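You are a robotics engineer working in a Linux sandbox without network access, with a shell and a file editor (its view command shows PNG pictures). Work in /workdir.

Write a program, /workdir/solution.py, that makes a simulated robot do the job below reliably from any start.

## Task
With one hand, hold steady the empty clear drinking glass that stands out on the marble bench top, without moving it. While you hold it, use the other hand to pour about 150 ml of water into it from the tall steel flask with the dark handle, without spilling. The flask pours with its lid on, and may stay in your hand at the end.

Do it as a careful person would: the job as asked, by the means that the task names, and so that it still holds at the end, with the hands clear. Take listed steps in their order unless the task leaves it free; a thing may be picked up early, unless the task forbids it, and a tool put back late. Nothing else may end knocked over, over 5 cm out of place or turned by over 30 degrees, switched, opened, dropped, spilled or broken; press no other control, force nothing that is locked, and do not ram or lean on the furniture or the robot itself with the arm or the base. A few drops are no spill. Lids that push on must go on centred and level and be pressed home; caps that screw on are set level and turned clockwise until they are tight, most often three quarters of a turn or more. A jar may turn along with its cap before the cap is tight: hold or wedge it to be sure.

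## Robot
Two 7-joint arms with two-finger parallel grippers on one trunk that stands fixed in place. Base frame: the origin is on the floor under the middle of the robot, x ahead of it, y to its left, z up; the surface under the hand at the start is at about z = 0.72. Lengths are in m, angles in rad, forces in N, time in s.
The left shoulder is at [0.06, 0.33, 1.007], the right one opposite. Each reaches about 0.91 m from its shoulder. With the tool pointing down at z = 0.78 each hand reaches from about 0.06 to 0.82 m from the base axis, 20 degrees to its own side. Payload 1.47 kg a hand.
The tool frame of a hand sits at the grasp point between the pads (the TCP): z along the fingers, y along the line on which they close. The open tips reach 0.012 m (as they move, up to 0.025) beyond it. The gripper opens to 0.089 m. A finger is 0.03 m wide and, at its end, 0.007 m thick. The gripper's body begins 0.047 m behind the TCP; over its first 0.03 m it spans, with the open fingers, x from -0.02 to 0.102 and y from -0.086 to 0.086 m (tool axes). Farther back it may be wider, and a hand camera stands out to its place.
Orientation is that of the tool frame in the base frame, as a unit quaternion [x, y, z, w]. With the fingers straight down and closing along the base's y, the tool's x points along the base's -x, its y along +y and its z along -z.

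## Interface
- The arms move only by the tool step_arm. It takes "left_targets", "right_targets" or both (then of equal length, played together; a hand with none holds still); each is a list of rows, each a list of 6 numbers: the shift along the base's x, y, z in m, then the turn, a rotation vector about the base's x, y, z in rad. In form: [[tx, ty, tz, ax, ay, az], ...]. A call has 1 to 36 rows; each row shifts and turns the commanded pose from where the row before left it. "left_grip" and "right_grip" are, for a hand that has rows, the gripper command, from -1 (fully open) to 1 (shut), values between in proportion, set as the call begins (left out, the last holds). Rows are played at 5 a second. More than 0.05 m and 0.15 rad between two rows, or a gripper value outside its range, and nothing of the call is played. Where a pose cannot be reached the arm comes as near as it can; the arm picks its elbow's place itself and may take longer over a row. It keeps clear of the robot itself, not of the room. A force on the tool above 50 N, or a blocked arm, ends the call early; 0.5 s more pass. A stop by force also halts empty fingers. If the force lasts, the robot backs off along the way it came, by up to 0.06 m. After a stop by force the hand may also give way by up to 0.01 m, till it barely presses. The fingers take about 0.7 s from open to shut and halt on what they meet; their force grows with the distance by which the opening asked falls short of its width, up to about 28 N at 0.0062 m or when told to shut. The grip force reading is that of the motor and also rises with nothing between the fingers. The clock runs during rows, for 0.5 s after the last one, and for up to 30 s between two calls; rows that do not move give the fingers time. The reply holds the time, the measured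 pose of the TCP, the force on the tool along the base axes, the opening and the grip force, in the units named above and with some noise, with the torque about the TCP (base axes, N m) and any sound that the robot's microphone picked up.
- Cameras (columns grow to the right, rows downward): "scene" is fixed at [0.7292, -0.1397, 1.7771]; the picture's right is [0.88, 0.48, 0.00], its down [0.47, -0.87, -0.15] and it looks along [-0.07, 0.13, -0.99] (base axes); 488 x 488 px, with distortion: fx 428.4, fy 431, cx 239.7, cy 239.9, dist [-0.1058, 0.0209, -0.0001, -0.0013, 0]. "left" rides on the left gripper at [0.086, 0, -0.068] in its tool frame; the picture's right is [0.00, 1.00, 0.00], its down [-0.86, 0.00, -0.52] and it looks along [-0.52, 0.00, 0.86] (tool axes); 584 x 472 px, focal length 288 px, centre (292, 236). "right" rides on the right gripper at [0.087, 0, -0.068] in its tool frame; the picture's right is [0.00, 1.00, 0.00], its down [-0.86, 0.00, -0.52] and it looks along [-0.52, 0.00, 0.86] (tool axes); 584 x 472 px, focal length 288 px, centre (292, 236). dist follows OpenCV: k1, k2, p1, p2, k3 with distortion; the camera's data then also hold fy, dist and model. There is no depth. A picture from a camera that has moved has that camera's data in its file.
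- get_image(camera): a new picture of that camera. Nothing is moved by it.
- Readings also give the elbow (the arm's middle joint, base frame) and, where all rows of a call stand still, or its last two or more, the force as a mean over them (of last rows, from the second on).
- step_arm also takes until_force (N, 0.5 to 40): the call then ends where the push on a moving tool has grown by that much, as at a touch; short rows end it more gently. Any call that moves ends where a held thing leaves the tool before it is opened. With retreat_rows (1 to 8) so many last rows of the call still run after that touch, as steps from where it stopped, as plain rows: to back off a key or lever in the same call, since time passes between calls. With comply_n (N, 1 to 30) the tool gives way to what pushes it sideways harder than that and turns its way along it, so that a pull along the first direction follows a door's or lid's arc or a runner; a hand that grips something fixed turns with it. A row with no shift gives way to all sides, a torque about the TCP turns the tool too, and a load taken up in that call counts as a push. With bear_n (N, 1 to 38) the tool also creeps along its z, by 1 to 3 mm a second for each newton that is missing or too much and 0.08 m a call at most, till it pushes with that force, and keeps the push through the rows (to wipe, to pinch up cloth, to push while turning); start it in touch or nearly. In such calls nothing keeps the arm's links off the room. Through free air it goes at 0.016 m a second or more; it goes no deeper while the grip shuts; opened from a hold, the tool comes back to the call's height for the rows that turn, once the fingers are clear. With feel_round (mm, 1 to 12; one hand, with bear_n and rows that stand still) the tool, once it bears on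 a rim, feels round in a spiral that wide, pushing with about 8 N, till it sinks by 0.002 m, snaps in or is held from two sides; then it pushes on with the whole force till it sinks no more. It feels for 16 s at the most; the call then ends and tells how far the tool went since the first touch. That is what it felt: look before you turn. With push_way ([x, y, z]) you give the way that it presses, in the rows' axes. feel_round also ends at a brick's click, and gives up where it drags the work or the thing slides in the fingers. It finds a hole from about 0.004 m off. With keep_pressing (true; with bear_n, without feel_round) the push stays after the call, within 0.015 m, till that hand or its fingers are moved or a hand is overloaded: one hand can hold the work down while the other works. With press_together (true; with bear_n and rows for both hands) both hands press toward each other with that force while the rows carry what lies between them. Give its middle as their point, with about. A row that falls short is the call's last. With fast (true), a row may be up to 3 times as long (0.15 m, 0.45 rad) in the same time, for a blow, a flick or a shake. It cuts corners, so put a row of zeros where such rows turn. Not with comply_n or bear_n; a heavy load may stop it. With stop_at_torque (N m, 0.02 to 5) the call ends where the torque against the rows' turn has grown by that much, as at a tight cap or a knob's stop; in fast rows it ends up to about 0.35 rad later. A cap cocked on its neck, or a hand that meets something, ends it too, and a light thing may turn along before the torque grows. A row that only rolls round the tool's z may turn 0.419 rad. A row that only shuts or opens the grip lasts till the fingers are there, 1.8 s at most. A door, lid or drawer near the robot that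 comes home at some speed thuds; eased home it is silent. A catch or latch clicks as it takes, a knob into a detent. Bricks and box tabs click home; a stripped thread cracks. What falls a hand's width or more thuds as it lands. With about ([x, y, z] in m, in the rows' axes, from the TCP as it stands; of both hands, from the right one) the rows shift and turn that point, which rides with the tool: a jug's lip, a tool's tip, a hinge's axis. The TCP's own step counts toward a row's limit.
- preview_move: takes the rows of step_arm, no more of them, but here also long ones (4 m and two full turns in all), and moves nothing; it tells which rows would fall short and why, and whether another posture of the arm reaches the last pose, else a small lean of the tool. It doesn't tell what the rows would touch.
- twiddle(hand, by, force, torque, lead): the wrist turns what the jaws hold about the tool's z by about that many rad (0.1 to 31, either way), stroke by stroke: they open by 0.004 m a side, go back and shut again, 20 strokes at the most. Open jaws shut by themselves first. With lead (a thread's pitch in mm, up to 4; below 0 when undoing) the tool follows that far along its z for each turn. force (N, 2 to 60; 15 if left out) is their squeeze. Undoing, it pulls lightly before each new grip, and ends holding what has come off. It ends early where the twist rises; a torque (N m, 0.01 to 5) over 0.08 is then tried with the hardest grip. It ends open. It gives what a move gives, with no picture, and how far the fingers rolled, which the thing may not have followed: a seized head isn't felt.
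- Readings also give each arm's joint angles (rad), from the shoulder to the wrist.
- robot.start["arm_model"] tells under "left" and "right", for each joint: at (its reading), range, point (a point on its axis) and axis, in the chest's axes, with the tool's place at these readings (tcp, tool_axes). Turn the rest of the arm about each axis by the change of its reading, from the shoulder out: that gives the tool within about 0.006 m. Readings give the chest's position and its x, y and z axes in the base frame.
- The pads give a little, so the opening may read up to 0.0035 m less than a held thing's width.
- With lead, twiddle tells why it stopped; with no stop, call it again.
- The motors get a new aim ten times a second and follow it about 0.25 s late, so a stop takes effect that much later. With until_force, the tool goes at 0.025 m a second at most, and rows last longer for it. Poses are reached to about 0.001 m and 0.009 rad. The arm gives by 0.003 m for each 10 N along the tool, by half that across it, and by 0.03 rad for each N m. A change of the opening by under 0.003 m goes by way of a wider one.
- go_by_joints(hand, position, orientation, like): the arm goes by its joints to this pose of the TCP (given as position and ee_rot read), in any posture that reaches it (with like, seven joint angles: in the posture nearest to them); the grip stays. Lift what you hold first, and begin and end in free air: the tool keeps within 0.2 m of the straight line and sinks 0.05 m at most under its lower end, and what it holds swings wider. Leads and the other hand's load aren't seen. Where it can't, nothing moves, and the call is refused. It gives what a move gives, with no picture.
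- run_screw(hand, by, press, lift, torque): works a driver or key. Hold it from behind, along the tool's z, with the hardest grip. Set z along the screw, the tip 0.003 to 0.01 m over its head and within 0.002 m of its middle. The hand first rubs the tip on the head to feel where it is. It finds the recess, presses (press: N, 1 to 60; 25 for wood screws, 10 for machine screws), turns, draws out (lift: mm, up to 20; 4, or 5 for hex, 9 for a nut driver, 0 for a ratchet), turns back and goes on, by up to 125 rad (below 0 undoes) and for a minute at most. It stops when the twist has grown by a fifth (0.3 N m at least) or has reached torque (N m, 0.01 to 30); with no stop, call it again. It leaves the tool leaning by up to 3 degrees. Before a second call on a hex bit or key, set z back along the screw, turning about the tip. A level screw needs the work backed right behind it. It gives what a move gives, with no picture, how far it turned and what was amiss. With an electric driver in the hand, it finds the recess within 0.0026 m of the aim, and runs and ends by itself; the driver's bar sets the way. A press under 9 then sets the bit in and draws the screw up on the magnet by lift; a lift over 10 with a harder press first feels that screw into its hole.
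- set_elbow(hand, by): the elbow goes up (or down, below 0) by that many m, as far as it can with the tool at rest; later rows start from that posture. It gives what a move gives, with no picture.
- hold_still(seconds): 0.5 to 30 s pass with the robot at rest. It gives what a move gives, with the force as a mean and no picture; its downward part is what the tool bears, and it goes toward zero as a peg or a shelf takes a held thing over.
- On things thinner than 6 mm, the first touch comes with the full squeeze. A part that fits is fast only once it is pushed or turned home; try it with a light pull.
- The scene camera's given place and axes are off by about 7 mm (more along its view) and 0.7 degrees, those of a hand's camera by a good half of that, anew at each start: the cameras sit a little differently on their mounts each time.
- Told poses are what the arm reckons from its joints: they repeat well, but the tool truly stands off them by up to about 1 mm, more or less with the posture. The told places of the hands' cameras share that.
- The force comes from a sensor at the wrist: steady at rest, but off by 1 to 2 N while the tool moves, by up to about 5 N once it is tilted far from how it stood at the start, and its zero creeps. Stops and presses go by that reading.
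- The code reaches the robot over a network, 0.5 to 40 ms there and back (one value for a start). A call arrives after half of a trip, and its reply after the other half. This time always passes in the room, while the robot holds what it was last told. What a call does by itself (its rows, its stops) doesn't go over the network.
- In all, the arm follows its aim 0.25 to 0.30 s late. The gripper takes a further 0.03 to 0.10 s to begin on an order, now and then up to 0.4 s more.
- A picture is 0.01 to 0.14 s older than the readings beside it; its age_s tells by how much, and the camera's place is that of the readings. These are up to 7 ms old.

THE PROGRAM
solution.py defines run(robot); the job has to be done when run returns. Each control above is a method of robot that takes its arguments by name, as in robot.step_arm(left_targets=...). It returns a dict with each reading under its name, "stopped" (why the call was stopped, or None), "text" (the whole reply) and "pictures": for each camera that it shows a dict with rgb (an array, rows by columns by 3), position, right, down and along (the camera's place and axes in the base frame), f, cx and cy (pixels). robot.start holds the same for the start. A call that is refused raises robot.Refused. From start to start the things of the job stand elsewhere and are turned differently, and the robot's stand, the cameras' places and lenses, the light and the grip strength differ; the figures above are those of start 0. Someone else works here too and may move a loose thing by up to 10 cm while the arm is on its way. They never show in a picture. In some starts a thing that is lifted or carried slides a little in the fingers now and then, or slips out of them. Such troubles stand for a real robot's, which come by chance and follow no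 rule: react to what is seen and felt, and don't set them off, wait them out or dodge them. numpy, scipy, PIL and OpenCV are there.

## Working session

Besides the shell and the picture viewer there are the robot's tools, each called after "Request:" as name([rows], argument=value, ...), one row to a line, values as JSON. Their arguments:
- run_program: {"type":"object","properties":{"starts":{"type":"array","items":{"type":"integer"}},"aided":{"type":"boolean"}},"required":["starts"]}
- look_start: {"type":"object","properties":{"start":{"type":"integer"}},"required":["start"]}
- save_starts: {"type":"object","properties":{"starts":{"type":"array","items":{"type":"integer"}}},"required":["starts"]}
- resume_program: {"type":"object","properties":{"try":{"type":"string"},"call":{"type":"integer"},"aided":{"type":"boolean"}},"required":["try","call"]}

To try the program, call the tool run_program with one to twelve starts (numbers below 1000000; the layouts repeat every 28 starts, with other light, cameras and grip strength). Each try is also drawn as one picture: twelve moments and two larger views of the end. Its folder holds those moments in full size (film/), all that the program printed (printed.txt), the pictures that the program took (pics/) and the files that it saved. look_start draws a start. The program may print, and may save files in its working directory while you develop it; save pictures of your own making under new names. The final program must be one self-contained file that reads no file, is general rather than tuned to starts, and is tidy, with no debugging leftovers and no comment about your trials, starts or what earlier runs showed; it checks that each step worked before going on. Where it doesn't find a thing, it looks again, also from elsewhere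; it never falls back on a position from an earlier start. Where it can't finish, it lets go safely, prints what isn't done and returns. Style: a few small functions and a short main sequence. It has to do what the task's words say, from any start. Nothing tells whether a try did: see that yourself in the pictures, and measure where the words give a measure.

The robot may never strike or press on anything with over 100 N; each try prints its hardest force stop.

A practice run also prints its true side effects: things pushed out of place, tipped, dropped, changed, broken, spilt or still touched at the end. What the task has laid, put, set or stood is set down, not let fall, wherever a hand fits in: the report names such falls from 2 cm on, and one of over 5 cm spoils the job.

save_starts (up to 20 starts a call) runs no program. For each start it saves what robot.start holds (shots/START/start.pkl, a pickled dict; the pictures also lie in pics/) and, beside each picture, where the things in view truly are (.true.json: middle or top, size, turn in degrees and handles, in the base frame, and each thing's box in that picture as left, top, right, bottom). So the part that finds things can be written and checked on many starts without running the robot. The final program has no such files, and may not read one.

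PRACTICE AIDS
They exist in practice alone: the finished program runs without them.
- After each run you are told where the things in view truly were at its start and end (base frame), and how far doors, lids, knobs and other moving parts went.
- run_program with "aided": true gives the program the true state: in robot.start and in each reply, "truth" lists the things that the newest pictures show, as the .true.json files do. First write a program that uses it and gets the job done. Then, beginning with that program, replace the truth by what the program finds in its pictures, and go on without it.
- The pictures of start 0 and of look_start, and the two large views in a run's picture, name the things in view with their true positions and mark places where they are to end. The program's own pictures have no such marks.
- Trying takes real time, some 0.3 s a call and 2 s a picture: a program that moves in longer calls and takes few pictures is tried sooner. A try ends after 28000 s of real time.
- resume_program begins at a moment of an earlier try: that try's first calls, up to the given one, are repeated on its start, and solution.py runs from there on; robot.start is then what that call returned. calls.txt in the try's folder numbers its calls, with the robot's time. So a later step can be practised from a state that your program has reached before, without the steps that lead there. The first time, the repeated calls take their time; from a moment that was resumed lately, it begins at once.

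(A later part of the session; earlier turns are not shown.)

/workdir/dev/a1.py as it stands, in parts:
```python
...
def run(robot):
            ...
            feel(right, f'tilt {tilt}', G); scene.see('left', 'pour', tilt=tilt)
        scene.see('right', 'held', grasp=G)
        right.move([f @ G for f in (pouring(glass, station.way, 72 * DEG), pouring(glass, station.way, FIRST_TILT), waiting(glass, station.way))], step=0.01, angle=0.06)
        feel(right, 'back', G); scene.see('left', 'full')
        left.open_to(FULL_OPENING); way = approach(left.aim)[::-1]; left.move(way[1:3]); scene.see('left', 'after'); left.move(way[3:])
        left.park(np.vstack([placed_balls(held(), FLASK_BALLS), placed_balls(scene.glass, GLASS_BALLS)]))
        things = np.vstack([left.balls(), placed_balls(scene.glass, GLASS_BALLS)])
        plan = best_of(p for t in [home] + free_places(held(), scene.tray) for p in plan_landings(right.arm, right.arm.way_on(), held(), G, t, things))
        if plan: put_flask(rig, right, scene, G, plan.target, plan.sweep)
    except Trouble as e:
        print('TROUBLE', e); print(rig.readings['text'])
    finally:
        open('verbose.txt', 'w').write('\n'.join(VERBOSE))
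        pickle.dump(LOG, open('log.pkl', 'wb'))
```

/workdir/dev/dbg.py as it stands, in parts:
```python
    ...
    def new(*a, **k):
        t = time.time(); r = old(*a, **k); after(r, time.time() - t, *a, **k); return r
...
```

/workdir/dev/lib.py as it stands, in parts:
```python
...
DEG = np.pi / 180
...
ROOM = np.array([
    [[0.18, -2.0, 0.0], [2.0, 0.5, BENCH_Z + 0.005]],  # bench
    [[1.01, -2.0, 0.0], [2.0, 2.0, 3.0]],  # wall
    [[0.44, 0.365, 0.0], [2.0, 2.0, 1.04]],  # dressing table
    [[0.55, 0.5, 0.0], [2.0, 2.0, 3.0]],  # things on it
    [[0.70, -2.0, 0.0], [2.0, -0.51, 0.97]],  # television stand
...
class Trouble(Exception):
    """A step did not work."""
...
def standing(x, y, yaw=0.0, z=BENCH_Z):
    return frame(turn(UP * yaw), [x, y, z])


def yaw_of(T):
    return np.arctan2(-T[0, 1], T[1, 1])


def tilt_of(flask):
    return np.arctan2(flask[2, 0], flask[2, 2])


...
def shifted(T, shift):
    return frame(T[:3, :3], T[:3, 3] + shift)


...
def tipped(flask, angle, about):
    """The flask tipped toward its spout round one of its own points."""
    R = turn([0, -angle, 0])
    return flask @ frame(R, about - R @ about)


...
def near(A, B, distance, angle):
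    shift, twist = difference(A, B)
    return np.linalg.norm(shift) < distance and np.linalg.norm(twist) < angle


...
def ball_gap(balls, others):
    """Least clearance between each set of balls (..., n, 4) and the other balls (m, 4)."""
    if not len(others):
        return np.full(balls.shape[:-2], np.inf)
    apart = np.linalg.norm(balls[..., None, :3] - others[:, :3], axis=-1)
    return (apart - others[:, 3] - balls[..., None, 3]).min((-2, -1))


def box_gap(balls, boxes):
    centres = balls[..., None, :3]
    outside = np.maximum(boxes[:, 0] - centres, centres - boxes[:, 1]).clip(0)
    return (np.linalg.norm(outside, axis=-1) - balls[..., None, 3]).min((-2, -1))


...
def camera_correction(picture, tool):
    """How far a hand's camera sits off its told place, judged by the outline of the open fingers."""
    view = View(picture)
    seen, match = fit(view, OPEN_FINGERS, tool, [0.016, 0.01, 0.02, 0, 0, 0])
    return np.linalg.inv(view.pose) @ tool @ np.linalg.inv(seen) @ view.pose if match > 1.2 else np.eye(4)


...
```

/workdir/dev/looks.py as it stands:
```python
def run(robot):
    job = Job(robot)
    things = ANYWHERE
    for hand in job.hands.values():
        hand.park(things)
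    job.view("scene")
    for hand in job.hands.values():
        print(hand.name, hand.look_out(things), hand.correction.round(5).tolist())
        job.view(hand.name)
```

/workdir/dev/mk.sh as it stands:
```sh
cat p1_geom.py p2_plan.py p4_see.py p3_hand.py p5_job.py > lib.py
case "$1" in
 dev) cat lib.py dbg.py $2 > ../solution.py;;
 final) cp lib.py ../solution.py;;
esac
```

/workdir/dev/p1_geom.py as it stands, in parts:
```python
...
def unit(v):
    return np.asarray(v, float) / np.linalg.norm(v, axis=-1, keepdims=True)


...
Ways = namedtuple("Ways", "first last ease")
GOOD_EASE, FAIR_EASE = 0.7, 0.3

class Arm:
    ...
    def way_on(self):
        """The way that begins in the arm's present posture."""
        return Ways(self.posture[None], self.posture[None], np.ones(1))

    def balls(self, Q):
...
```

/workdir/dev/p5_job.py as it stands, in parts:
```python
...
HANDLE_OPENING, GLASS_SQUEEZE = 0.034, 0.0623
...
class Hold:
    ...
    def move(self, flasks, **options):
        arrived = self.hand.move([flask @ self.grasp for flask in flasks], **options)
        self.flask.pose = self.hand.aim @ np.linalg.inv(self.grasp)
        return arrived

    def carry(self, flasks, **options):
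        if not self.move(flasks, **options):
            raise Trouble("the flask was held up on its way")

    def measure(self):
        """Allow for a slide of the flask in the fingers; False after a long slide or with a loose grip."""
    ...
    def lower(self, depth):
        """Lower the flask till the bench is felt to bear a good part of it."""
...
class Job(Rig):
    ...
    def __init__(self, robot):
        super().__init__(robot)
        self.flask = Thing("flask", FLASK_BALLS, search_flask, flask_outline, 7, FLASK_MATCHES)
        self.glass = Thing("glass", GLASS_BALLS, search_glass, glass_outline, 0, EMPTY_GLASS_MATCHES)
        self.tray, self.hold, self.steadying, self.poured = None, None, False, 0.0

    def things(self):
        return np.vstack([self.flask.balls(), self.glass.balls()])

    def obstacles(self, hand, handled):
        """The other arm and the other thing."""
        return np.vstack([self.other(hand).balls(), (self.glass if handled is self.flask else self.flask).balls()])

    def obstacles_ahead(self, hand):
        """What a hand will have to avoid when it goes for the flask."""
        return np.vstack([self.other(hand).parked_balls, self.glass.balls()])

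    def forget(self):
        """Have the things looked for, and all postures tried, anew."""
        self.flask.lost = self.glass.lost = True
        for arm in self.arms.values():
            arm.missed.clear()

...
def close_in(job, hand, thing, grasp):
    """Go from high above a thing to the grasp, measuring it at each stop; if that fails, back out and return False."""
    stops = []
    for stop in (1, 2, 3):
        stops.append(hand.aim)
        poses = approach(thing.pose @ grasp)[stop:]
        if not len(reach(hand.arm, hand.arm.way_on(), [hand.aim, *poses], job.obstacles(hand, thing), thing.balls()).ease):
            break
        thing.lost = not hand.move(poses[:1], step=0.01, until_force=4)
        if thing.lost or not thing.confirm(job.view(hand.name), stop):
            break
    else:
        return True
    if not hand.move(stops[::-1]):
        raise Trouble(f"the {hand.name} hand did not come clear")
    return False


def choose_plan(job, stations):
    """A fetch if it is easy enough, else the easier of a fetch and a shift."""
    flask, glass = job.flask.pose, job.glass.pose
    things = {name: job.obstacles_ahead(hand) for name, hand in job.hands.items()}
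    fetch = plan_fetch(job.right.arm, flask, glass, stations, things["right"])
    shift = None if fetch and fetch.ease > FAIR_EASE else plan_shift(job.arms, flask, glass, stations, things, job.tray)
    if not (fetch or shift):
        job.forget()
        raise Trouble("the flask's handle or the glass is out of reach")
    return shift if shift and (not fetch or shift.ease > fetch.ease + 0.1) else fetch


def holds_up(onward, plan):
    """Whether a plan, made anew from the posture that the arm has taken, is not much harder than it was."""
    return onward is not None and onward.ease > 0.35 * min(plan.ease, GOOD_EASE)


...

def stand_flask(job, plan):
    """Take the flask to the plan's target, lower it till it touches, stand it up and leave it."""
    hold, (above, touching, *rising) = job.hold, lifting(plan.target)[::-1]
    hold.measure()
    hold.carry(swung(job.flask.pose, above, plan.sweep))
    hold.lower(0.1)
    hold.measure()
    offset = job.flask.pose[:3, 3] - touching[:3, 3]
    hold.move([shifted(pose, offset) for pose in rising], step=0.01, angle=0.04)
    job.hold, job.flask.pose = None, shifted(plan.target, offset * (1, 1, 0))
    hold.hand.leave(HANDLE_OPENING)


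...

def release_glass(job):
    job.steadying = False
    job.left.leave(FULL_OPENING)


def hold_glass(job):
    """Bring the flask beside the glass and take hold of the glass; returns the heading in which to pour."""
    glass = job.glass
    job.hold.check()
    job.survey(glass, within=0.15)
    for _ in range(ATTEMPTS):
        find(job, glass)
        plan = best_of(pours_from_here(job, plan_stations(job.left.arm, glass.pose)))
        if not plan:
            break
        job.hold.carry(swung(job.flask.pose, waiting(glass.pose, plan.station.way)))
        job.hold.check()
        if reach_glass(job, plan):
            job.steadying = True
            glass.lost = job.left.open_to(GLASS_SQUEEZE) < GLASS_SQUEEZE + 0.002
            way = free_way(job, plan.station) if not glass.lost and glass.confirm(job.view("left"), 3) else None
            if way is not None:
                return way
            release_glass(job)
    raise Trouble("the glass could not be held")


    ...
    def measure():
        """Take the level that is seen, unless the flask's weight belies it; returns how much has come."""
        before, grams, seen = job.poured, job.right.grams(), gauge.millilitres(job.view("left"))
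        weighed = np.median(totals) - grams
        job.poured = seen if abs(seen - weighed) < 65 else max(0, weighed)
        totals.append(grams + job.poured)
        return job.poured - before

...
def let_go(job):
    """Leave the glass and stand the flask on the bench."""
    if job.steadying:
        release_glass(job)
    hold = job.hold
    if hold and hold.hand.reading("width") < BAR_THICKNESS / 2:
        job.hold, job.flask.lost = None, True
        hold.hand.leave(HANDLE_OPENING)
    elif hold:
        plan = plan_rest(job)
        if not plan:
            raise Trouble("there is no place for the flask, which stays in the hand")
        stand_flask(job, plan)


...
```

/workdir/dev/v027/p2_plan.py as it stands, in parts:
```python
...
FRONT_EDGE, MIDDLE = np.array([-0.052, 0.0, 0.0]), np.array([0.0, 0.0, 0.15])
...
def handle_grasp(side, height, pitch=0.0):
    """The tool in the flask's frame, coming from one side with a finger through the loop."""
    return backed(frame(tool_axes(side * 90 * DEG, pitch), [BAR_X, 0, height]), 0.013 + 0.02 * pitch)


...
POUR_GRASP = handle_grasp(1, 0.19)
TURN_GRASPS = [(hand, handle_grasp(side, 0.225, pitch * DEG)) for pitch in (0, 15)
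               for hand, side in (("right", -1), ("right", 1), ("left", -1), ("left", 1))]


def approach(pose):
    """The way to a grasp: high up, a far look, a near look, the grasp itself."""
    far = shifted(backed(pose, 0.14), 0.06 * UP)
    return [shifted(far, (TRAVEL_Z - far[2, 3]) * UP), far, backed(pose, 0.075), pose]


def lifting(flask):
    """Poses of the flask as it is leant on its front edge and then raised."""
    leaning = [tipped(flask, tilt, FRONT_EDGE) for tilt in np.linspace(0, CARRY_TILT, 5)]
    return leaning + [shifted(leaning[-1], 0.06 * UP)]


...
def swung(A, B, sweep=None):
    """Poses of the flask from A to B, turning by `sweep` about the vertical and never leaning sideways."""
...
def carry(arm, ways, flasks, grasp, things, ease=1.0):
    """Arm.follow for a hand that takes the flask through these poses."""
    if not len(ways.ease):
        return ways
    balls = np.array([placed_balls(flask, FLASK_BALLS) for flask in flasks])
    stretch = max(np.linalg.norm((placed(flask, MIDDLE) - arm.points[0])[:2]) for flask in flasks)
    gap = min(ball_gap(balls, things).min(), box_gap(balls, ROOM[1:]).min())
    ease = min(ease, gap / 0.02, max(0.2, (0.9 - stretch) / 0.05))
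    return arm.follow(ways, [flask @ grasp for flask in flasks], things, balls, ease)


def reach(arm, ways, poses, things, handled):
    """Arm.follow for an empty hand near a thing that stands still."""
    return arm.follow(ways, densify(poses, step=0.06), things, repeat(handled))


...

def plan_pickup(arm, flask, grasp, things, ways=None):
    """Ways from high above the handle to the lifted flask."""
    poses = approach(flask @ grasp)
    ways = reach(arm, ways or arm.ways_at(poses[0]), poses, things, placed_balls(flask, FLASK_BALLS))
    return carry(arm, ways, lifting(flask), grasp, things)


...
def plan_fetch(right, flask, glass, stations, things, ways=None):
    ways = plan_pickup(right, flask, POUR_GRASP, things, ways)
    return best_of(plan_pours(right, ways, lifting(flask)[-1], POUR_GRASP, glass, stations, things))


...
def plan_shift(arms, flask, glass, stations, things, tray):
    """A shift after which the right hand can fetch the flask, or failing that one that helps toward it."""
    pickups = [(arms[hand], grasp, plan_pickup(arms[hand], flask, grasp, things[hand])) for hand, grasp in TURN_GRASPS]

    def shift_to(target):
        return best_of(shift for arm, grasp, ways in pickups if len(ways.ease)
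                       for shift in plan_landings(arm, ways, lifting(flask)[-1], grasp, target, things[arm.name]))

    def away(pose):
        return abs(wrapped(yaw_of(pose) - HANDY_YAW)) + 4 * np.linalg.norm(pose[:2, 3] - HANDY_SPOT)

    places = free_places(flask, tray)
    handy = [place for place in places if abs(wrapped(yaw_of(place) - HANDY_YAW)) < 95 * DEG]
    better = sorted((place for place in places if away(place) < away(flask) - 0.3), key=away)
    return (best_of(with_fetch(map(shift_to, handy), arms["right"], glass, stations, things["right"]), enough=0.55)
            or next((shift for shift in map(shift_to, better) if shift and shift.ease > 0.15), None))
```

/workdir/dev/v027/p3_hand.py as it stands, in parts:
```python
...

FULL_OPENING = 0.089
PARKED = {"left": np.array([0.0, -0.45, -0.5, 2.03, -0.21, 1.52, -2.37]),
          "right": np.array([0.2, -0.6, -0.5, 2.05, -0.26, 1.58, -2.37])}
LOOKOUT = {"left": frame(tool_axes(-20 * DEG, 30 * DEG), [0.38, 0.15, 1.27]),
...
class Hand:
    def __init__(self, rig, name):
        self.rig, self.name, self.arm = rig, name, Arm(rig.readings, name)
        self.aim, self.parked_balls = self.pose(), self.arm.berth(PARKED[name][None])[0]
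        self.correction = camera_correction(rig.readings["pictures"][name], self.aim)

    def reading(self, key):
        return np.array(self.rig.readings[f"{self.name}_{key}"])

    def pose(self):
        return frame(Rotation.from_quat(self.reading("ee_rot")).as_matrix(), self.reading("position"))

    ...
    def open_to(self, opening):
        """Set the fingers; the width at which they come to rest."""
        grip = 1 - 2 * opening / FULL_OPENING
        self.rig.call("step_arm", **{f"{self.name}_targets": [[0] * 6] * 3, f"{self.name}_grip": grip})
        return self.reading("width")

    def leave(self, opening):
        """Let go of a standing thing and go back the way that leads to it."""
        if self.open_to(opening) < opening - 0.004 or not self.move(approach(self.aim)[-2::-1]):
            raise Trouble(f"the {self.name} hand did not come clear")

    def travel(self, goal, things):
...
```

```bash
cd /workdir/dev; export OMP_NUM_THREADS=1 OPENBLAS_NUM_THREADS=1
python3 - <<'E'
def sub(path, *pairs):
    s = open(path).read()
    for a, b in pairs:
        assert s.count(a) == 1, (path, a, s.count(a))
        s = s.replace(a, b)
    open(path, 'w').write(s)

sub('p2_plan.py',
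('0.013 + 0.02 * pitch)', '0.013 + 0.08 * pitch ** 2)'),
('''TURN_GRASPS = [(hand, handle_grasp(side, 0.225, pitch * DEG)) for pitch in (0, 15)
               for hand, side in (("right", -1), ("right", 1), ("left", -1), ("left", 1))]
''', '''# Grasps for standing the flask anew, each with its ease; the steepest reaches farthest but holds by the tips.
SHIFT_GRASPS = [(hand, handle_grasp(side, 0.225, pitch * DEG), ease) for pitch, ease in ((0, 1), (15, 1), (20, 0.45))
                for hand, side in (("right", -1), ("right", 1), ("left", -1), ("left", 1))]
'''),
('''    gap = min(ball_gap(balls, things).min(), box_gap(balls, ROOM[1:]).min())
    ease = min(ease, gap / 0.02, max(0.2, (0.9 - stretch) / 0.05))
''', '''    ease = min(ease, ball_gap(balls, things).min() / 0.02, (box_gap(balls, ROOM[1:]).min() + 0.01) / 0.05,
               max(0.45, (0.9 - stretch) / 0.05))
'''),
('''def plan_pickup(arm, flask, grasp, things, ways=None):''', '''def plan_pickup(arm, flask, grasp, things, ways=None, ease=1.0):'''),
('''    return carry(arm, ways, lifting(flask), grasp, things)''', '''    return carry(arm, ways, lifting(flask), grasp, things, ease)'''),
('''    pickups = [(arms[hand], grasp, plan_pickup(arms[hand], flask, grasp, things[hand])) for hand, grasp in TURN_GRASPS]
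''', '''    pickups = [(arms[hand], grasp, plan_pickup(arms[hand], flask, grasp, things[hand], ease=ease))
               for hand, grasp, ease in SHIFT_GRASPS]
'''))

sub('p3_hand.py',
('''        self.correction = camera_correction(rig.readings["pictures"][name], self.aim)
''', '''        self.correction = camera_correction(rig.readings["pictures"][name], self.aim)
        self.parting = None  # while the hand is at a standing thing: the opening with which to leave it
'''),
('''        if self.open_to(opening) < opening - 0.004 or not self.move(approach(self.aim)[-2::-1]):
            raise Trouble(f"the {self.name} hand did not come clear")
''', '''        self.parting, grasp = opening, self.aim
        if self.open_to(opening) > opening - 0.004:
            self.move(approach(grasp)[-2::-1])
        if near(self.pose(), grasp, CLEAR, np.inf):
            raise Trouble(f"the {self.name} hand did not come clear")
        self.parting = None
'''),
('''FULL_OPENING = 0.089
''', '''FULL_OPENING = 0.089
CLEAR = 0.12  # this far from its grasp, a hand is clear of the thing
'''))

sub('p5_job.py',
('self.tray, self.hold, self.steadying, self.poured = None, None, False, 0.0', 'self.tray, self.hold, self.poured = None, None, 0.0'),
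('''    if not hand.move(stops[::-1]):
        raise Trouble(f"the {hand.name} hand did not come clear")
''', '''    if not hand.move(stops[::-1]) and near(hand.pose(), thing.pose @ grasp, CLEAR, np.inf):
        hand.leave(float(hand.reading("width")))
'''),
('''def stand_flask(job, plan):
    """Take the flask to the plan's target, lower it till it touches, stand it up and leave it."""
    hold, (above, touching, *rising) = job.hold, lifting(plan.target)[::-1]
    hold.measure()
    hold.carry(swung(job.flask.pose, above, plan.sweep))
    hold.lower(0.1)
    hold.measure()
    offset = job.flask.pose[:3, 3] - touching[:3, 3]
    hold.move([shifted(pose, offset) for pose in rising], step=0.01, angle=0.04)
    job.hold, job.flask.pose = None, shifted(plan.target, offset * (1, 1, 0))
    hold.hand.leave(HANDLE_OPENING)
''', '''def set_down(job):
    """Lower the flask till its front edge touches, stand it up and leave it."""
    hold, flask = job.hold, job.flask
    hold.lower(0.1)
    hold.measure()
    rising = [tipped(flask.pose, -part * tilt_of(flask.pose), FRONT_EDGE) for part in (0.25, 0.5, 0.75, 1)]
    hold.move(rising, step=0.01, angle=0.04)
    if abs(tilt_of(flask.pose)) > 4 * DEG:
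        raise Trouble("the flask did not come upright")
    job.hold, flask.pose = None, standing(*flask.pose[:2, 3], yaw_of(flask.pose))
    hold.hand.leave(HANDLE_OPENING)


def stand_flask(job, plan):
    job.hold.measure()
    job.hold.carry(swung(job.flask.pose, lifting(plan.target)[-1], plan.sweep))
    set_down(job)
'''),
('''def release_glass(job):
    job.steadying = False
    job.left.leave(FULL_OPENING)


''', ''),
('''            job.steadying = True
''', '''            job.left.parting = FULL_OPENING
'''),
('''                return way
            release_glass(job)
''', '''                return way
            job.left.leave(FULL_OPENING)
'''),
('''    if job.steadying:
        release_glass(job)
''', '''    for hand in job.hands.values():
        if hand.parting:
            hand.leave(hand.parting)
'''),
('''        if not plan:
            raise Trouble("there is no place for the flask, which stays in the hand")
        stand_flask(job, plan)
''', '''        if plan:
            stand_flask(job, plan)
        elif near(job.flask.pose, hold.home, 0.1, np.inf):
            set_down(job)
        else:
            raise Trouble("there is no place for the flask, which stays in the hand")
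'''))
E
sh mk.sh; python3 t4.py 0 > o0.txt & python3 t4.py 1 > o1.txt; wait; cat o0.txt o1.txt | sort -n | cut -c1-220
```

```text
0 (0.75,-0.15,-107) [0.85 0.08] fetch 0.73 90 56/2/z1.12 60/3/z1.10 0.6s
1 (0.62,-0.19,31) [0.74 0.04] fetch None | turn 0.74 left -46 (0.50,-0.20,-15) 42/2/z1.10 fetch 0.80 120 26/1/z1.13 34/2/z1.10 1.8s
2 (0.77,-0.17,-148) [0.79 0.13] fetch 0.70 105 79/3/z1.03 29/2/z1.10 0.6s
3 (0.68,-0.25,-64) [0.69 0.01] fetch 0.80 105 53/3/z1.05 57/3/z1.00 0.8s
4 (0.68,-0.29,-177) [0.51 0.08] fetch 0.14 90 | turn 0.74 right -3 (0.66,-0.36,-180) 82/2/z1.11 fetch 0.70 90 89/1/z1.13 50/1/z1.10 2.3s
5 (0.55,-0.13,-6) [0.55 0.08] fetch 0.18 120 | turn 0.69 right -9 (0.58,-0.12,-15) 35/1/z1.13 fetch 0.69 120 32/1/z1.13 48/1/z1.10 1.9s
6 (0.63,-0.18,114) [0.64 0.08] fetch None | turn 0.64 right 51 (0.50,-0.28,165) 58/2/z1.13 fetch 0.64 75 84/2/z1.12 31/2/z1.10 3.1s
7 (0.67,-0.23,-72) [0.74 0.07] fetch 0.90 120 57/4/z1.05 32/2/z1.10 0.7s
8 (0.68,-0.31,128) [ 0.74 -0.07] fetch None | turn 0.68 right 37 (0.58,-0.36,165) 33/1/z1.12 fetch 0.68 75 87/2/z1.12 51/3/z1.10 2.4s
9 (0.78,-0.27,55) [0.61 0.03] fetch None | turn 0.68 right -70 (0.42,-0.36,-15) 82/2/z1.12 fetch 0.68 120 22/1/z1.13 57/3/z1.00 4.2s
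10 (0.56,-0.33,44) [0.54 0.08] fetch None | turn 0.70 left -59 (0.50,-0.20,-15) 59/3/z1.08 fetch 0.86 120 26/1/z1.13 49/1/z1.10 3.0s
11 (0.62,-0.16,156) [0.72 0.08] fetch None | turn 0.56 right 9 (0.58,-0.36,165) 29/2/z1.11 fetch 0.67 105 76/2/z1.12 29/2/z1.10 4.1s
12 (0.82,-0.17,55) [0.72 0.08] fetch None | turn 0.45 left -70 (0.50,-0.20,-15) 60/3/z1.02 fetch 0.73 120 53/3/z1.09 30/2/z1.10 15.3s
13 (0.62,-0.27,-133) [ 0.74 -0.04] fetch 0.82 90 64/3/z1.13 33/2/z1.10 0.5s
14 (0.61,-0.24,55) [0.61 0.03] fetch None | turn 0.72 left -70 (0.42,-0.28,-15) 56/3/z1.09 fetch 0.75 105 21/1/z1.13 36/2/z1.10 4.2s
15 (0.60,-0.15,-53) [0.78 0.08] fetch 0.80 105 58/4/z1.06 49/3/z1.10 0.7s
16 (0.69,-0.24,41) [0.69 0.04] fetch None | turn 0.84 left -56 (0.50,-0.20,-15) 48/2/z1.10 fetch 0.90 120 26/1/z1.13 28/2/z1.10 3.3s
17 (0.72,-0.22,-71) [0.8  0.08] fetch 0.68 105 59/2/z1.13 35/2/z1.10 0.7s
18 (0.62,-0.29,-176) [0.57 0.08] fetch 0.71 90 90/2/z1.13 33/2/z1.10 0.5s
19 (0.61,-0.25,-87) [0.77 0.03] fetch 0.19 90 | turn 0.59 right -3 (0.66,-0.36,-90) 69/2/z1.12 fetch 0.68 90 64/3/z1.05 48/3/z1.10 3.0s
20 (0.82,-0.13,116) [0.62 0.13] fetch None | turn 0.72 right 49 (0.58,-0.36,165) 49/2/z1.13 fetch 0.75 90 83/2/z1.13 40/2/z1.10 3.3s
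21 (0.66,-0.33,-74) [ 0.74 -0.12] fetch 0.45 75 61/2/z1.13 103/3/z1.08 0.9s
22 (0.67,-0.29,154) [0.69 0.06] fetch None | turn 0.65 right 11 (0.58,-0.36,165) 30/2/z1.10 fetch 0.64 90 77/3/z1.04 27/2/z1.10 2.6s
23 (0.76,-0.13,171) [0.6  0.08] fetch None | turn 0.72 right 9 (0.50,-0.20,-180) 37/1/z1.11 fetch 0.72 75 86/2/z1.13 80/1/z1.10 4.1s
24 (0.64,-0.32,-74) [0.67 0.03] fetch 0.75 120 39/1/z1.12 28/2/z1.10 0.6s
25 (0.64,-0.21,137) [0.69 0.06] fetch None | turn 0.62 right 28 (0.58,-0.36,165) 32/1/z1.12 fetch 0.58 75 83/2/z1.12 39/3/z1.10 3.7s
26 (0.64,-0.26,-64) [0.78 0.08] fetch 0.81 105 56/4/z1.04 49/3/z1.10 0.8s
27 (0.73,-0.24,114) [0.78 0.03] fetch None | turn 0.78 right 51 (0.58,-0.36,165) 42/2/z1.12 fetch 0.78 75 84/2/z1.13 48/3/z1.10 2.5s
```

```bash
cd /workdir/dev; sed -i "s/^wrap(G_, 'stand_flask'.*/&\nwrap(G_, 'set_down', lambda r, t, job: say('set down', fs(job.flask.pose)))/" dbg.py; sh mk.sh dev
```

```text
(no output)
```

Request:
run_program(starts=[96,124,152,180,208])

```text
start 96: the program ran to its end; ended at 28 s after 8 calls; force stops 0; side effects: none; picture: runs/029_start96/film.png
truly, at the start (base frame, m): drinking glass middle [0.719, 0.081, 0.79], turned -90.0 degrees; steel flask middle [0.833, -0.154, 0.866], turned 55.0 degrees
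truly, at the end (base frame, m): drinking glass middle [0.719, 0.081, 0.79], turned -90.0 degrees; steel flask middle [0.833, -0.154, 0.866], turned 55.0 degrees
[6] Trouble: the flask's handle or the glass is out of reach.
[6] Trouble: the flask's handle or the glass is out of reach.
[6] Trouble: the flask's handle or the glass is out of reach.
[6] Not done: only about 0 of the 150 ml are poured.

start 124: the program ran to its end; ended at 262 s after 143 calls; force stops 0; side effects: none; picture: runs/029_start124/film.png
truly, at the start (base frame, m): drinking glass middle [0.719, 0.081, 0.79], turned -90.0 degrees; steel flask middle [0.833, -0.154, 0.866], turned 55.0 degrees
truly, at the end (base frame, m): drinking glass middle [0.718, 0.082, 0.79], turned -90.0 degrees; steel flask middle [0.431, -0.352, 0.866], turned -23.0 degrees; flask lid middle [0.416, -0.346, 1.012], turned -23.0 degrees; white tray middle [0.73, 0.088, 0.729], turned -90.0 degrees
truly, parts that move: right dressing table drawer slides from 0 (shut) to 280 (open) mm: 0 at the start, 0 to 0 on the way, 0 at the end
[53] !! step_arm stopped in row 23 (left hand): the arm was blocked; the commanded pose is now the measured []
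[262] Poured about 148 ml.
worst miss 5; plans: Shiftl0.40 Fetchr0.80

start 152: the program ran to its end; ended at 290 s after 138 calls; force stops 0; side effects: none; picture: runs/029_start152/film.png
truly, at the start (base frame, m): drinking glass middle [0.719, 0.081, 0.79], turned -90.0 degrees; steel flask middle [0.833, -0.154, 0.866], turned 55.0 degrees
truly, at the end (base frame, m): drinking glass middle [0.719, 0.081, 0.79], turned -90.0 degrees; steel flask middle [0.428, -0.349, 0.866], turned -16.0 degrees; flask lid middle [0.413, -0.345, 1.012], turned -16.0 degrees; white tray middle [0.73, 0.088, 0.729], turned -90.0 degrees
truly, parts that move: right dressing table drawer slides from 0 (shut) to 280 (open) mm: 0 at the start, 0 to 0 on the way, 0 at the end
[88] !! step_arm stopped in row 23 (left hand): the arm was blocked; the commanded pose is now the measured []
[290] Poured about 146 ml.
worst miss 4; plans: Shiftl0.45 Shiftl0.38 Fetchr0.72

start 180: the program ran to its end; ended at 28 s after 8 calls; force stops 0; side effects: none; picture: runs/029_start180/film.png
truly, at the start (base frame, m): drinking glass middle [0.719, 0.081, 0.79], turned -90.0 degrees; steel flask middle [0.833, -0.154, 0.866], turned 55.0 degrees
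truly, at the end (base frame, m): drinking glass middle [0.719, 0.081, 0.79], turned -90.0 degrees; steel flask middle [0.833, -0.154, 0.866], turned 55.0 degrees
[6] Trouble: the flask's handle or the glass is out of reach.
[6] Trouble: the flask's handle or the glass is out of reach.
[6] Trouble: the flask's handle or the glass is out of reach.
[6] Not done: only about 0 of the 150 ml are poured.

start 208: the program ran to its end; ended at 308 s after 152 calls; force stops 0; side effects: none; picture: runs/029_start208/film.png
truly, at the start (base frame, m): drinking glass middle [0.719, 0.081, 0.79], turned -90.0 degrees; steel flask middle [0.833, -0.154, 0.866], turned 55.0 degrees
truly, at the end (base frame, m): drinking glass middle [0.719, 0.082, 0.79], turned -90.0 degrees; steel flask middle [0.43, -0.35, 0.866], turned -16.0 degrees; flask lid middle [0.415, -0.345, 1.012], turned -16.0 degrees; white tray middle [0.73, 0.088, 0.729], turned -90.0 degrees
truly, parts that move: right dressing table drawer slides from 0 (shut) to 280 (open) mm: 0 at the start, 0 to 0 on the way, 0 at the end
[92] !! step_arm stopped in row 23 (left hand): the arm was blocked; the commanded pose is now the measured []
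[308] Poured about 150 ml.
worst miss 4; plans: Shiftl0.45 Shiftl0.42 Fetchr0.65 Fetchr0.63
```

```bash
cd /workdir/runs; head -8 029_start96/verbose.txt | cut -c1-200; head -6 029_start180/verbose.txt | cut -c1-200; for s in 124 152 208; do echo == $s; grep -n -m1 -B14 -A8 "was blocked" 029_start$s/verbose.txt | cut -c1-200; done; grep -l "was blocked" */verbose.txt */printed.txt; grep -B3 -A3 blocked 029_start124/calls.txt | cut -c1-600
```

```text
[0] corr [array([ 2.56 , -1.082, 12.292]), array([-1.002,  1.831,  0.616])]
[4] travel right True off 0.01
[6] travel left True off 0.01
[6] spot flask True (0.834,-0.173,0.720,y54,t0.0)
[6] spot glass True (0.732,0.074,0.724,y-0,t0.0)
[6] Trouble: the flask's handle or the glass is out of reach.
[6] spot flask True (0.834,-0.173,0.720,y54,t0.0)
[6] spot glass True (0.732,0.074,0.724,y-0,t0.0)
[0] corr [array([2.773, 1.55 , 0.443]), array([-3.2  , -0.348, -0.631])]
[4] travel right True off 0.01
[6] travel left True off 0.01
[6] spot flask True (0.823,-0.177,0.720,y53,t0.0)
[6] spot glass True (0.721,0.074,0.724,y-0,t0.0)
[6] Trouble: the flask's handle or the glass is out of reach.
== 124
5-[5] spot glass True (0.720,0.074,0.724,y-0,t0.0)
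6-[5] plan Shift left 0.40 (0.420,-0.360,0.720,y-15,t0.0) sweep -69 20s
7-[28] travel left True off 0.01
8-[28] confirm flask 0 True (0.827,-0.166,0.720,y54,t0.0) m1.17
9-[28]   on Shift left 0.29 (0.420,-0.360,0.720,y-15,t0.0) sweep -69
10-[28]   holds up True Shift left 0.29 (0.420,-0.360,0.720,y-15,t0.0) sweep -69 was Shift left 0.40 (0.420,-0.360,0.720,y-15,t0.0) sweep -69
11-[30] open_to left 0.034 0.0336 0.0 [-0.2 -0.1  0.1]
12-[34]    move left True miss [ 0. -0. -0.] [-0.1 -0.2 -0.1] q [-0.15  0.68  0.72  1.67 -0.07 -0.26 -0.39] stop 1:1.38 agil 0.072
13-[34] confirm flask 1 True (0.826,-0.165,0.720,y54,t0.0) m1.42
14-[41]    move left True miss [ 1.  1. -0.] [-0.1 -0.2 -0.3] q [ 0.06  0.98  0.59  1.36 -0.08 -0.28 -0.44] stop 1:1.08 agil 0.076
15-[41] confirm flask 2 True (0.826,-0.165,0.720,y55,t0.0) m1.30
16-[45]    move left True miss [1. 0. 1.] [-0.1 -0.1 -0. ] q [ 0.31  1.36  0.5   0.61 -0.06  0.02 -0.46] stop 3:0.67 agil 0.028
17-[45] confirm flask 3 True (0.826,-0.165,0.720,y54,t0.0) m1.07
18-[48] open_to left 0 0.0099 27.8 [-1.8 -1.7  0.2]
19:[53] !! step_arm stopped in row 23 (left hand): the arm was blocked; the commanded pose is now the measured []
20-[53]    move left False miss [  3.   1. -52.] [3.3 1.9 0.1] q [ 0.78  1.18 -0.44  0.81  0.02  0.02 -0.14] stop 3:0.86 agil 0.052
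21-[53] slide 9.2 m1.15 w 0.0099
22-[62]    move left True miss [-2. -1. -0.] [0.2 0.9 0.1] q [ 0.07  1.1   1.35  1.63 -0.75  0.15 -0.87] stop 1:0.96 agil 0.085
23-[63] grams 1240
24-[67] !! step_arm stopped in row 17 (left hand): the force on the tool changed by as much as was asked; the  []
25-[67]    move left False miss [-2. -0. 41.] [0.  0.6 0.3] q [ 0.09  1.16  1.26  1.67 -0.79  0.05 -0.9 ] stop 1:0.90 agil 0.076
26-[68]    move left True miss [ 0. -0.  2.] [ 0.1  0.1 -0.1] q [ 0.09  1.16  1.26  1.67 -0.78  0.05 -0.9 ] stop 1:0.90 agil 0.077
27-[70] grams 253
== 152
10-[47]   holds up False None was Shift left 0.45 (0.500,-0.200,0.720,y-15,t0.0) sweep -71
11-[47] plan Shift left 0.38 (0.420,-0.360,0.720,y-15,t0.0) sweep -69 7s
12-[62] travel left True off 0.01
13-[62] confirm flask 0 True (0.826,-0.166,0.720,y54,t0.0) m1.24
14-[62]   on Shift left 0.44 (0.420,-0.360,0.720,y-15,t0.0) sweep -69
15-[62]   holds up True Shift left 0.44 (0.420,-0.360,0.720,y-15,t0.0) sweep -69 was Shift left 0.38 (0.420,-0.360,0.720,y-15,t0.0) sweep -69
16-[65] open_to left 0.034 0.0336 0.1 [-0.4  0.   2. ]
17-[69]    move left True miss [ 0. -0. -0.] [0.1 0.3 0.1] q [-0.12  0.66  0.71  1.68  0.03 -0.26 -0.46] stop 5:1.39 agil 0.070
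18-[69] confirm flask 1 True (0.826,-0.166,0.720,y55,t0.0) m1.36
19-[75]    move left True miss [-0.  0.  0.] [ 0.1  0.1 -0.3] q [ 0.07  0.97  0.59  1.37  0.   -0.28 -0.51] stop 1:1.09 agil 0.076
20-[75] confirm flask 2 True (0.827,-0.166,0.720,y55,t0.0) m1.26
21-[80]    move left True miss [ 0.  1. -0.] [ 0.1  0.2 -0.3] q [ 0.32  1.35  0.48  0.62  0.01  0.02 -0.51] stop 3:0.68 agil 0.029
22-[80] confirm flask 3 True (0.827,-0.167,0.720,y55,t0.0) m0.74
23-[82] open_to left 0 0.0101 28.0 [-1.9 -2.1  2. ]
24:[88] !! step_arm stopped in row 23 (left hand): the arm was blocked; the commanded pose is now the measured []
25-[88]    move left False miss [  3.   2. -60.] [3.4 1.9 0.2] q [ 0.81  1.21 -0.5   0.79  0.09  0.03 -0.15] stop 3:0.84 agil 0.050
26-[88] slide -2.1 m0.96 w 0.0101
27-[96]    move left True miss [-1. -2. -0.] [0.4 0.6 0.1] q [ 0.08  1.1   1.34  1.62 -0.73  0.15 -0.91] stop 1:0.96 agil 0.086
28-[98] grams 1074
29-[102] !! step_arm stopped in row 18 (left hand): the force on the tool changed by as much as was asked; the  []
30-[102]    move left False miss [-1. -2. 37.] [0.3 0.8 0.3] q [ 0.1   1.18  1.25  1.66 -0.76  0.04 -0.94] stop 1:0.88 agil 0.078
31-[103]    move left True miss [ 0. -0.  2.] [ 0.1  0.1 -0.1] q [ 0.1   1.18  1.25  1.66 -0.76  0.05 -0.94] stop 1:0.88 agil 0.078
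32-[104] grams 137
== 208
10-[48]   holds up False None was Shift left 0.45 (0.500,-0.200,0.720,y-15,t0.0) sweep -70
11-[48] plan Shift left 0.42 (0.420,-0.360,0.720,y-15,t0.0) sweep -69 11s
12-[67] travel left True off 0.01
13-[67] confirm flask 0 True (0.824,-0.166,0.720,y54,t0.0) m1.34
14-[67]   on Shift left 0.45 (0.420,-0.360,0.720,y-15,t0.0) sweep -69
15-[67]   holds up True Shift left 0.45 (0.420,-0.360,0.720,y-15,t0.0) sweep -69 was Shift left 0.42 (0.420,-0.360,0.720,y-15,t0.0) sweep -69
16-[69] open_to left 0.034 0.0336 0.0 [ 2.4 -0.6  1.6]
17-[73]    move left True miss [-0. -0. -0.] [0.1 0.  0.1] q [-0.14  0.67  0.73  1.68  0.02 -0.26 -0.47] stop 1:1.39 agil 0.071
18-[73] confirm flask 1 True (0.824,-0.166,0.720,y54,t0.0) m1.49
19-[79]    move left True miss [ 0.  1. -0.] [ 0.1  0.  -0.3] q [ 0.05  0.97  0.61  1.38 -0.01 -0.28 -0.52] stop 1:1.09 agil 0.076
20-[79] confirm flask 2 True (0.825,-0.165,0.720,y54,t0.0) m1.28
21-[84]    move left True miss [-0.  1.  0.] [ 0.1 -0.  -0.1] q [ 0.3   1.33  0.49  0.67  0.   -0.   -0.52] stop 3:0.72 agil 0.035
22-[84] confirm flask 3 True (0.824,-0.165,0.720,y53,t0.0) m0.93
23-[87] open_to left 0 0.0099 27.1 [ 0.9 -2.6  1.5]
24:[92] !! step_arm stopped in row 23 (left hand): the arm was blocked; the commanded pose is now the measured []
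25-[92]    move left False miss [  2.   1. -60.] [ 4.   2.1 -0.1] q [ 0.79  1.16 -0.43  0.85  0.1  -0.   -0.25] stop 1:0.90 agil 0.057
26-[92] slide -1.6 m1.10 w 0.0099
27-[100]    move left True miss [ 1.  2. -3.] [0.1 0.9 0.3] q [ 0.07  1.13  1.35  1.61 -0.69  0.18 -0.97] stop 1:0.93 agil 0.090
28-[102] grams 1273
29-[106] !! step_arm stopped in row 18 (left hand): the force on the tool changed by as much as was asked; the  []
30-[106]    move left False miss [ 1.  1. 38.] [0.  0.7 0.3] q [ 0.09  1.2   1.28  1.65 -0.72  0.08 -1.01] stop 1:0.86 agil 0.083
31-[106]    move left True miss [-1. -1.  2.] [ 0.1 -0.  -0. ] q [ 0.09  1.19  1.27  1.65 -0.72  0.08 -1.  ] stop 1:0.87 agil 0.083
32-[108] grams 279
013_start39/verbose.txt
013_start42/verbose.txt
028_start96/verbose.txt
029_start124/verbose.txt
029_start152/verbose.txt
029_start208/verbose.txt
003_start0/printed.txt
011_start12/printed.txt
028_start96/printed.txt
029_start124/printed.txt
029_start152/printed.txt
029_start208/printed.txt
```

```bash
cd /workdir/dev; export OMP_NUM_THREADS=1 OPENBLAS_NUM_THREADS=1
cat > ed.py <<'E'
def sub(path, *pairs):
    s = open(path).read()
    for a, b in pairs:
        assert s.count(a) == 1, (path, a, s.count(a))
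        s = s.replace(a, b)
    open(path, 'w').write(s)
E
python3 - <<'E'
from ed import sub
sub('p2_plan.py', ('((0, 1), (15, 1), (20, 0.45))', '((0, 1), (20, 0.45), (15, 1))'))
sub('p1_geom.py', ('GOOD_EASE, FAIR_EASE = 0.7, 0.3', 'GOOD_EASE, FAIR_EASE, LEAST_EASE = 0.7, 0.3, 0.1'))
sub('p5_job.py',
('''        if not len(reach(hand.arm, hand.arm.way_on(), [hand.aim, *poses], job.obstacles(hand, thing), thing.balls()).ease):
            break
''', '''        ways = reach(hand.arm, hand.arm.way_on(), [hand.aim, *poses], job.obstacles(hand, thing), thing.balls())
        if not any(ways.ease > LEAST_EASE):
            break
'''),
('''    """A fetch if it is easy enough, else the easier of a fetch and a shift."""
    flask, glass = job.flask.pose, job.glass.pose
    things = {name: job.obstacles_ahead(hand) for name, hand in job.hands.items()}
    fetch = plan_fetch(job.right.arm, flask, glass, stations, things["right"])
    shift = None if fetch and fetch.ease > FAIR_EASE else plan_shift(job.arms, flask, glass, stations, things, job.tray)
    if not (fetch or shift):
        job.forget()
        raise Trouble("the flask's handle or the glass is out of reach")
    return shift if shift and (not fetch or shift.ease > fetch.ease + 0.1) else fetch
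''', '''    """A fetch if it is easy enough, else the easier of a fetch and a shift.

    A flask that seems just out of reach is planned for as if it stood nearer, to get a close look at it.
    """
    seen, glass = job.flask.pose, job.glass.pose
    things = {name: job.obstacles_ahead(hand) for name, hand in job.hands.items()}
    for flask in (seen, shifted(seen, -0.02 * unit(seen[:3, 3] * (1, 1, 0)))):
        fetch = plan_fetch(job.right.arm, flask, glass, stations, things["right"])
        shift = None if fetch and fetch.ease > FAIR_EASE else plan_shift(job.arms, flask, glass, stations, things, job.tray)
        if fetch or shift:
            return shift if shift and (not fetch or shift.ease > fetch.ease + 0.1) else fetch
    job.forget()
    raise Trouble("the flask's handle or the glass is out of reach")
'''),
('''        self.flask.lost = self.glass.lost = True
        for arm''', '''        for thing in (self.flask, self.glass):
            thing.lost, thing.misses = True, thing.misses + 1
        for arm'''),
('''onward.ease > 0.35 * min(plan.ease, GOOD_EASE)''', '''onward.ease > max(LEAST_EASE, 0.35 * min(plan.ease, GOOD_EASE))'''))
E
sh mk.sh dev
```

```text
(no output)
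```

Request:
run_program(starts=[96,180,236,264,292,320])

```text
start 96: the program ran to its end; ended at 266 s after 139 calls; force stops 0; side effects: none; picture: runs/030_start96/film.png
truly, at the start (base frame, m): drinking glass middle [0.719, 0.081, 0.79], turned -90.0 degrees; steel flask middle [0.833, -0.154, 0.866], turned 55.0 degrees
truly, at the end (base frame, m): drinking glass middle [0.72, 0.081, 0.79], turned -90.0 degrees; steel flask middle [0.503, -0.198, 0.866], turned -17.0 degrees; flask lid middle [0.489, -0.194, 1.012], turned -17.0 degrees; white tray middle [0.73, 0.088, 0.729], turned -90.0 degrees
[266] Poured about 139 ml.
worst miss 3; plans: Shiftl0.45 Fetchr0.90

start 180: the program ran to its end; ended at 272 s after 136 calls; force stops 0; side effects: none; picture: runs/030_start180/film.png
truly, at the start (base frame, m): drinking glass middle [0.719, 0.081, 0.79], turned -90.0 degrees; steel flask middle [0.833, -0.154, 0.866], turned 55.0 degrees
truly, at the end (base frame, m): drinking glass middle [0.719, 0.081, 0.79], turned -90.0 degrees; steel flask middle [0.503, -0.198, 0.866], turned -16.0 degrees; flask lid middle [0.488, -0.194, 1.012], turned -16.0 degrees; white tray middle [0.73, 0.088, 0.729], turned -90.0 degrees
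[272] Poured about 138 ml.
worst miss 3; plans: Shiftl0.45 Fetchr0.90

start 236: the program ran to its end; ended at 302 s after 148 calls; force stops 0; side effects: none; picture: runs/030_start236/film.png
truly, at the start (base frame, m): drinking glass middle [0.719, 0.081, 0.79], turned -90.0 degrees; steel flask middle [0.833, -0.154, 0.866], turned 55.0 degrees
truly, at the end (base frame, m): drinking glass middle [0.718, 0.082, 0.79], turned -90.0 degrees; steel flask middle [0.509, -0.195, 0.866], turned -18.0 degrees; flask lid middle [0.494, -0.19, 1.012], turned -18.0 degrees; white tray middle [0.73, 0.088, 0.729], turned -90.0 degrees
[302] Poured about 149 ml.
worst miss 4; plans: Shiftr0.46 Shiftl0.45 Fetchr0.57

start 264: the program ran to its end; ended at 330 s after 158 calls; force stops 0; side effects: none; picture: runs/030_start264/film.png
truly, at the start (base frame, m): drinking glass middle [0.719, 0.081, 0.79], turned -90.0 degrees; steel flask middle [0.833, -0.154, 0.866], turned 55.0 degrees
truly, at the end (base frame, m): drinking glass middle [0.719, 0.08, 0.79], turned -90.0 degrees; steel flask middle [0.427, -0.344, 0.866], turned -16.0 degrees; flask lid middle [0.412, -0.339, 1.012], turned -16.0 degrees; white tray middle [0.73, 0.088, 0.729], turned -90.0 degrees
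truly, parts that move: right dressing table drawer slides from 0 (shut) to 280 (open) mm: 0 at the start, 0 to 0 on the way, 0 at the end
[29] confirm flask 0 False (0.826,-0.163,0.720,y166,t0.0) m0.65
[51] confirm flask 0 False (0.826,-0.163,0.720,y166,t0.0) m0.67
[116] !! step_arm stopped in row 24 (left hand): the arm was blocked; the commanded pose is now the measured []
[330] Poured about 142 ml.
worst miss 5; plans: Shiftr0.19 Shiftr0.19 Shiftl0.31 Fetchr0.78

start 292: the program ran to its end; ended at 388 s after 196 calls; force stops 0; side effects: none; picture: runs/030_start292/film.png
truly, at the start (base frame, m): drinking glass middle [0.719, 0.081, 0.79], turned -90.0 degrees; steel flask middle [0.833, -0.154, 0.866], turned 55.0 degrees
truly, at the end (base frame, m): drinking glass middle [0.719, 0.081, 0.79], turned -90.0 degrees; steel flask middle [0.432, -0.327, 0.866], turned -21.0 degrees; flask lid middle [0.418, -0.322, 1.012], turned -20.0 degrees; white tray middle [0.73, 0.088, 0.729], turned -90.0 degrees
truly, parts that move: right dressing table drawer slides from 0 (shut) to 280 (open) mm: 0 at the start, 0 to 0 on the way, 0 at the end
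[55] !! step_arm stopped in row 23 (left hand): the arm was blocked; the commanded pose is now the measured []
[129] slide 56.5 m0.84 w 0.0183
[129] Trouble: the flask has slipped in the fingers.
[191] slide 57.1 m1.14 w 0.0101
[191] Trouble: the flask has slipped in the fingers.
[376] slide 23.9 m1.19 w 0.0101
[388] Poured about 148 ml.
worst miss 5; plans: Shiftl0.41 Fetchr0.66 Fetchr0.64 Fetchr0.70 Fetchr0.75

start 320: the program ran to its end; ended at 260 s after 141 calls; force stops 0; side effects: none; picture: runs/030_start320/film.png
truly, at the start (base frame, m): drinking glass middle [0.719, 0.081, 0.79], turned -90.0 degrees; steel flask middle [0.833, -0.154, 0.866], turned 55.0 degrees
truly, at the end (base frame, m): drinking glass middle [0.719, 0.081, 0.79], turned -90.0 degrees; steel flask middle [0.515, -0.197, 0.866], turned -17.0 degrees; flask lid middle [0.5, -0.193, 1.012], turned -17.0 degrees; white tray middle [0.73, 0.088, 0.729], turned -90.0 degrees
[260] Poured about 156 ml.
worst miss 3; plans: Shiftl0.45 Fetchr0.66
```

```bash
cd /workdir/dev; export OMP_NUM_THREADS=1 OPENBLAS_NUM_THREADS=1; grep -v "   move" ../runs/030_start264/verbose.txt | head -30 | cut -c1-160; ls ../runs/030_start264/pics | grep scene.png; python3 - <<'E'
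from PIL import Image
import glob
ims = []
for r in ('030_start264', '030_start292', '030_start320'):
    f = sorted(glob.glob(f'../runs/{r}/pics/*_scene.png'))[1]
    ims.append(Image.open(f).crop((240, 280, 360, 400)).resize((420, 420), Image.BICUBIC))
M = Image.new('RGB', (1260, 420))
for k, i in enumerate(ims): M.paste(i, (420*k, 0))
M.save('m.png')
E
```

```text
[0] corr [array([ 1.76 ,  1.567, -1.258]), array([-1.173,  0.529,  4.412])]
[3] travel right True off 0.01
[6] travel left True off 0.01
[6] spot flask True (0.826,-0.163,0.720,y166,t0.0)
[6] spot glass True (0.719,0.089,0.724,y-0,t0.0)
[6] plan Shift right 0.19 (0.580,-0.360,0.720,y165,t0.0) sweep -1 29s
[29] travel right True off 0.01
[29] confirm flask 0 False (0.826,-0.163,0.720,y166,t0.0) m0.65
[34] travel right True off 0.01
[34] spot flask True (0.826,-0.163,0.720,y166,t0.0)
[34] plan Shift right 0.19 (0.580,-0.360,0.720,y165,t0.0) sweep -1 11s
[51] travel right True off 0.00
[51] confirm flask 0 False (0.826,-0.163,0.720,y166,t0.0) m0.67
[55] travel right True off 0.01
[59] elbow right off 2.12 -> 2.12 goal [-0.25 -1.14  0.17  2.44  0.7   0.92 -0.61] was [ 1.45 -0.85 -0.3   2.    2.16 -1.2  -2.34] elbows [[0.053, -0.518, 1.238
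[59] travel right True off 2.12
[59] spot flask True (0.822,-0.172,0.720,y44,t0.0)
[59] plan Shift left 0.31 (0.420,-0.360,0.720,y-15,t0.0) sweep -59 14s
[84] travel right True off 0.00
[90] travel left True off 0.01
[90] confirm flask 0 True (0.826,-0.170,0.720,y54,t0.0) m1.22
[90]   on Shift left 0.24 (0.420,-0.360,0.720,y-15,t0.0) sweep -69
[90]   holds up True Shift left 0.24 (0.420,-0.360,0.720,y-15,t0.0) sweep -69 was Shift left 0.31 (0.420,-0.360,0.720,y-15,t0.0) sweep -59
[94] open_to left 0.034 0.0336 0.0 [ 0.6  0.2 -1.6]
[98] confirm flask 1 True (0.826,-0.169,0.720,y55,t0.0) m1.36
[104] confirm flask 2 True (0.826,-0.169,0.720,y55,t0.0) m1.32
[108] confirm flask 3 True (0.825,-0.169,0.720,y54,t0.0) m0.97
[111] open_to left 0 0.0099 27.5 [ 0.1 -0.1 -1.5]
[116] !! step_arm stopped in row 24 (left hand): the arm was blocked; the commanded pose is now the measured []
[116] slide -0.9 m1.11 w 0.0099
000_scene.png
004_scene.png
005_scene.png
013_scene.png
077_scene.png
```

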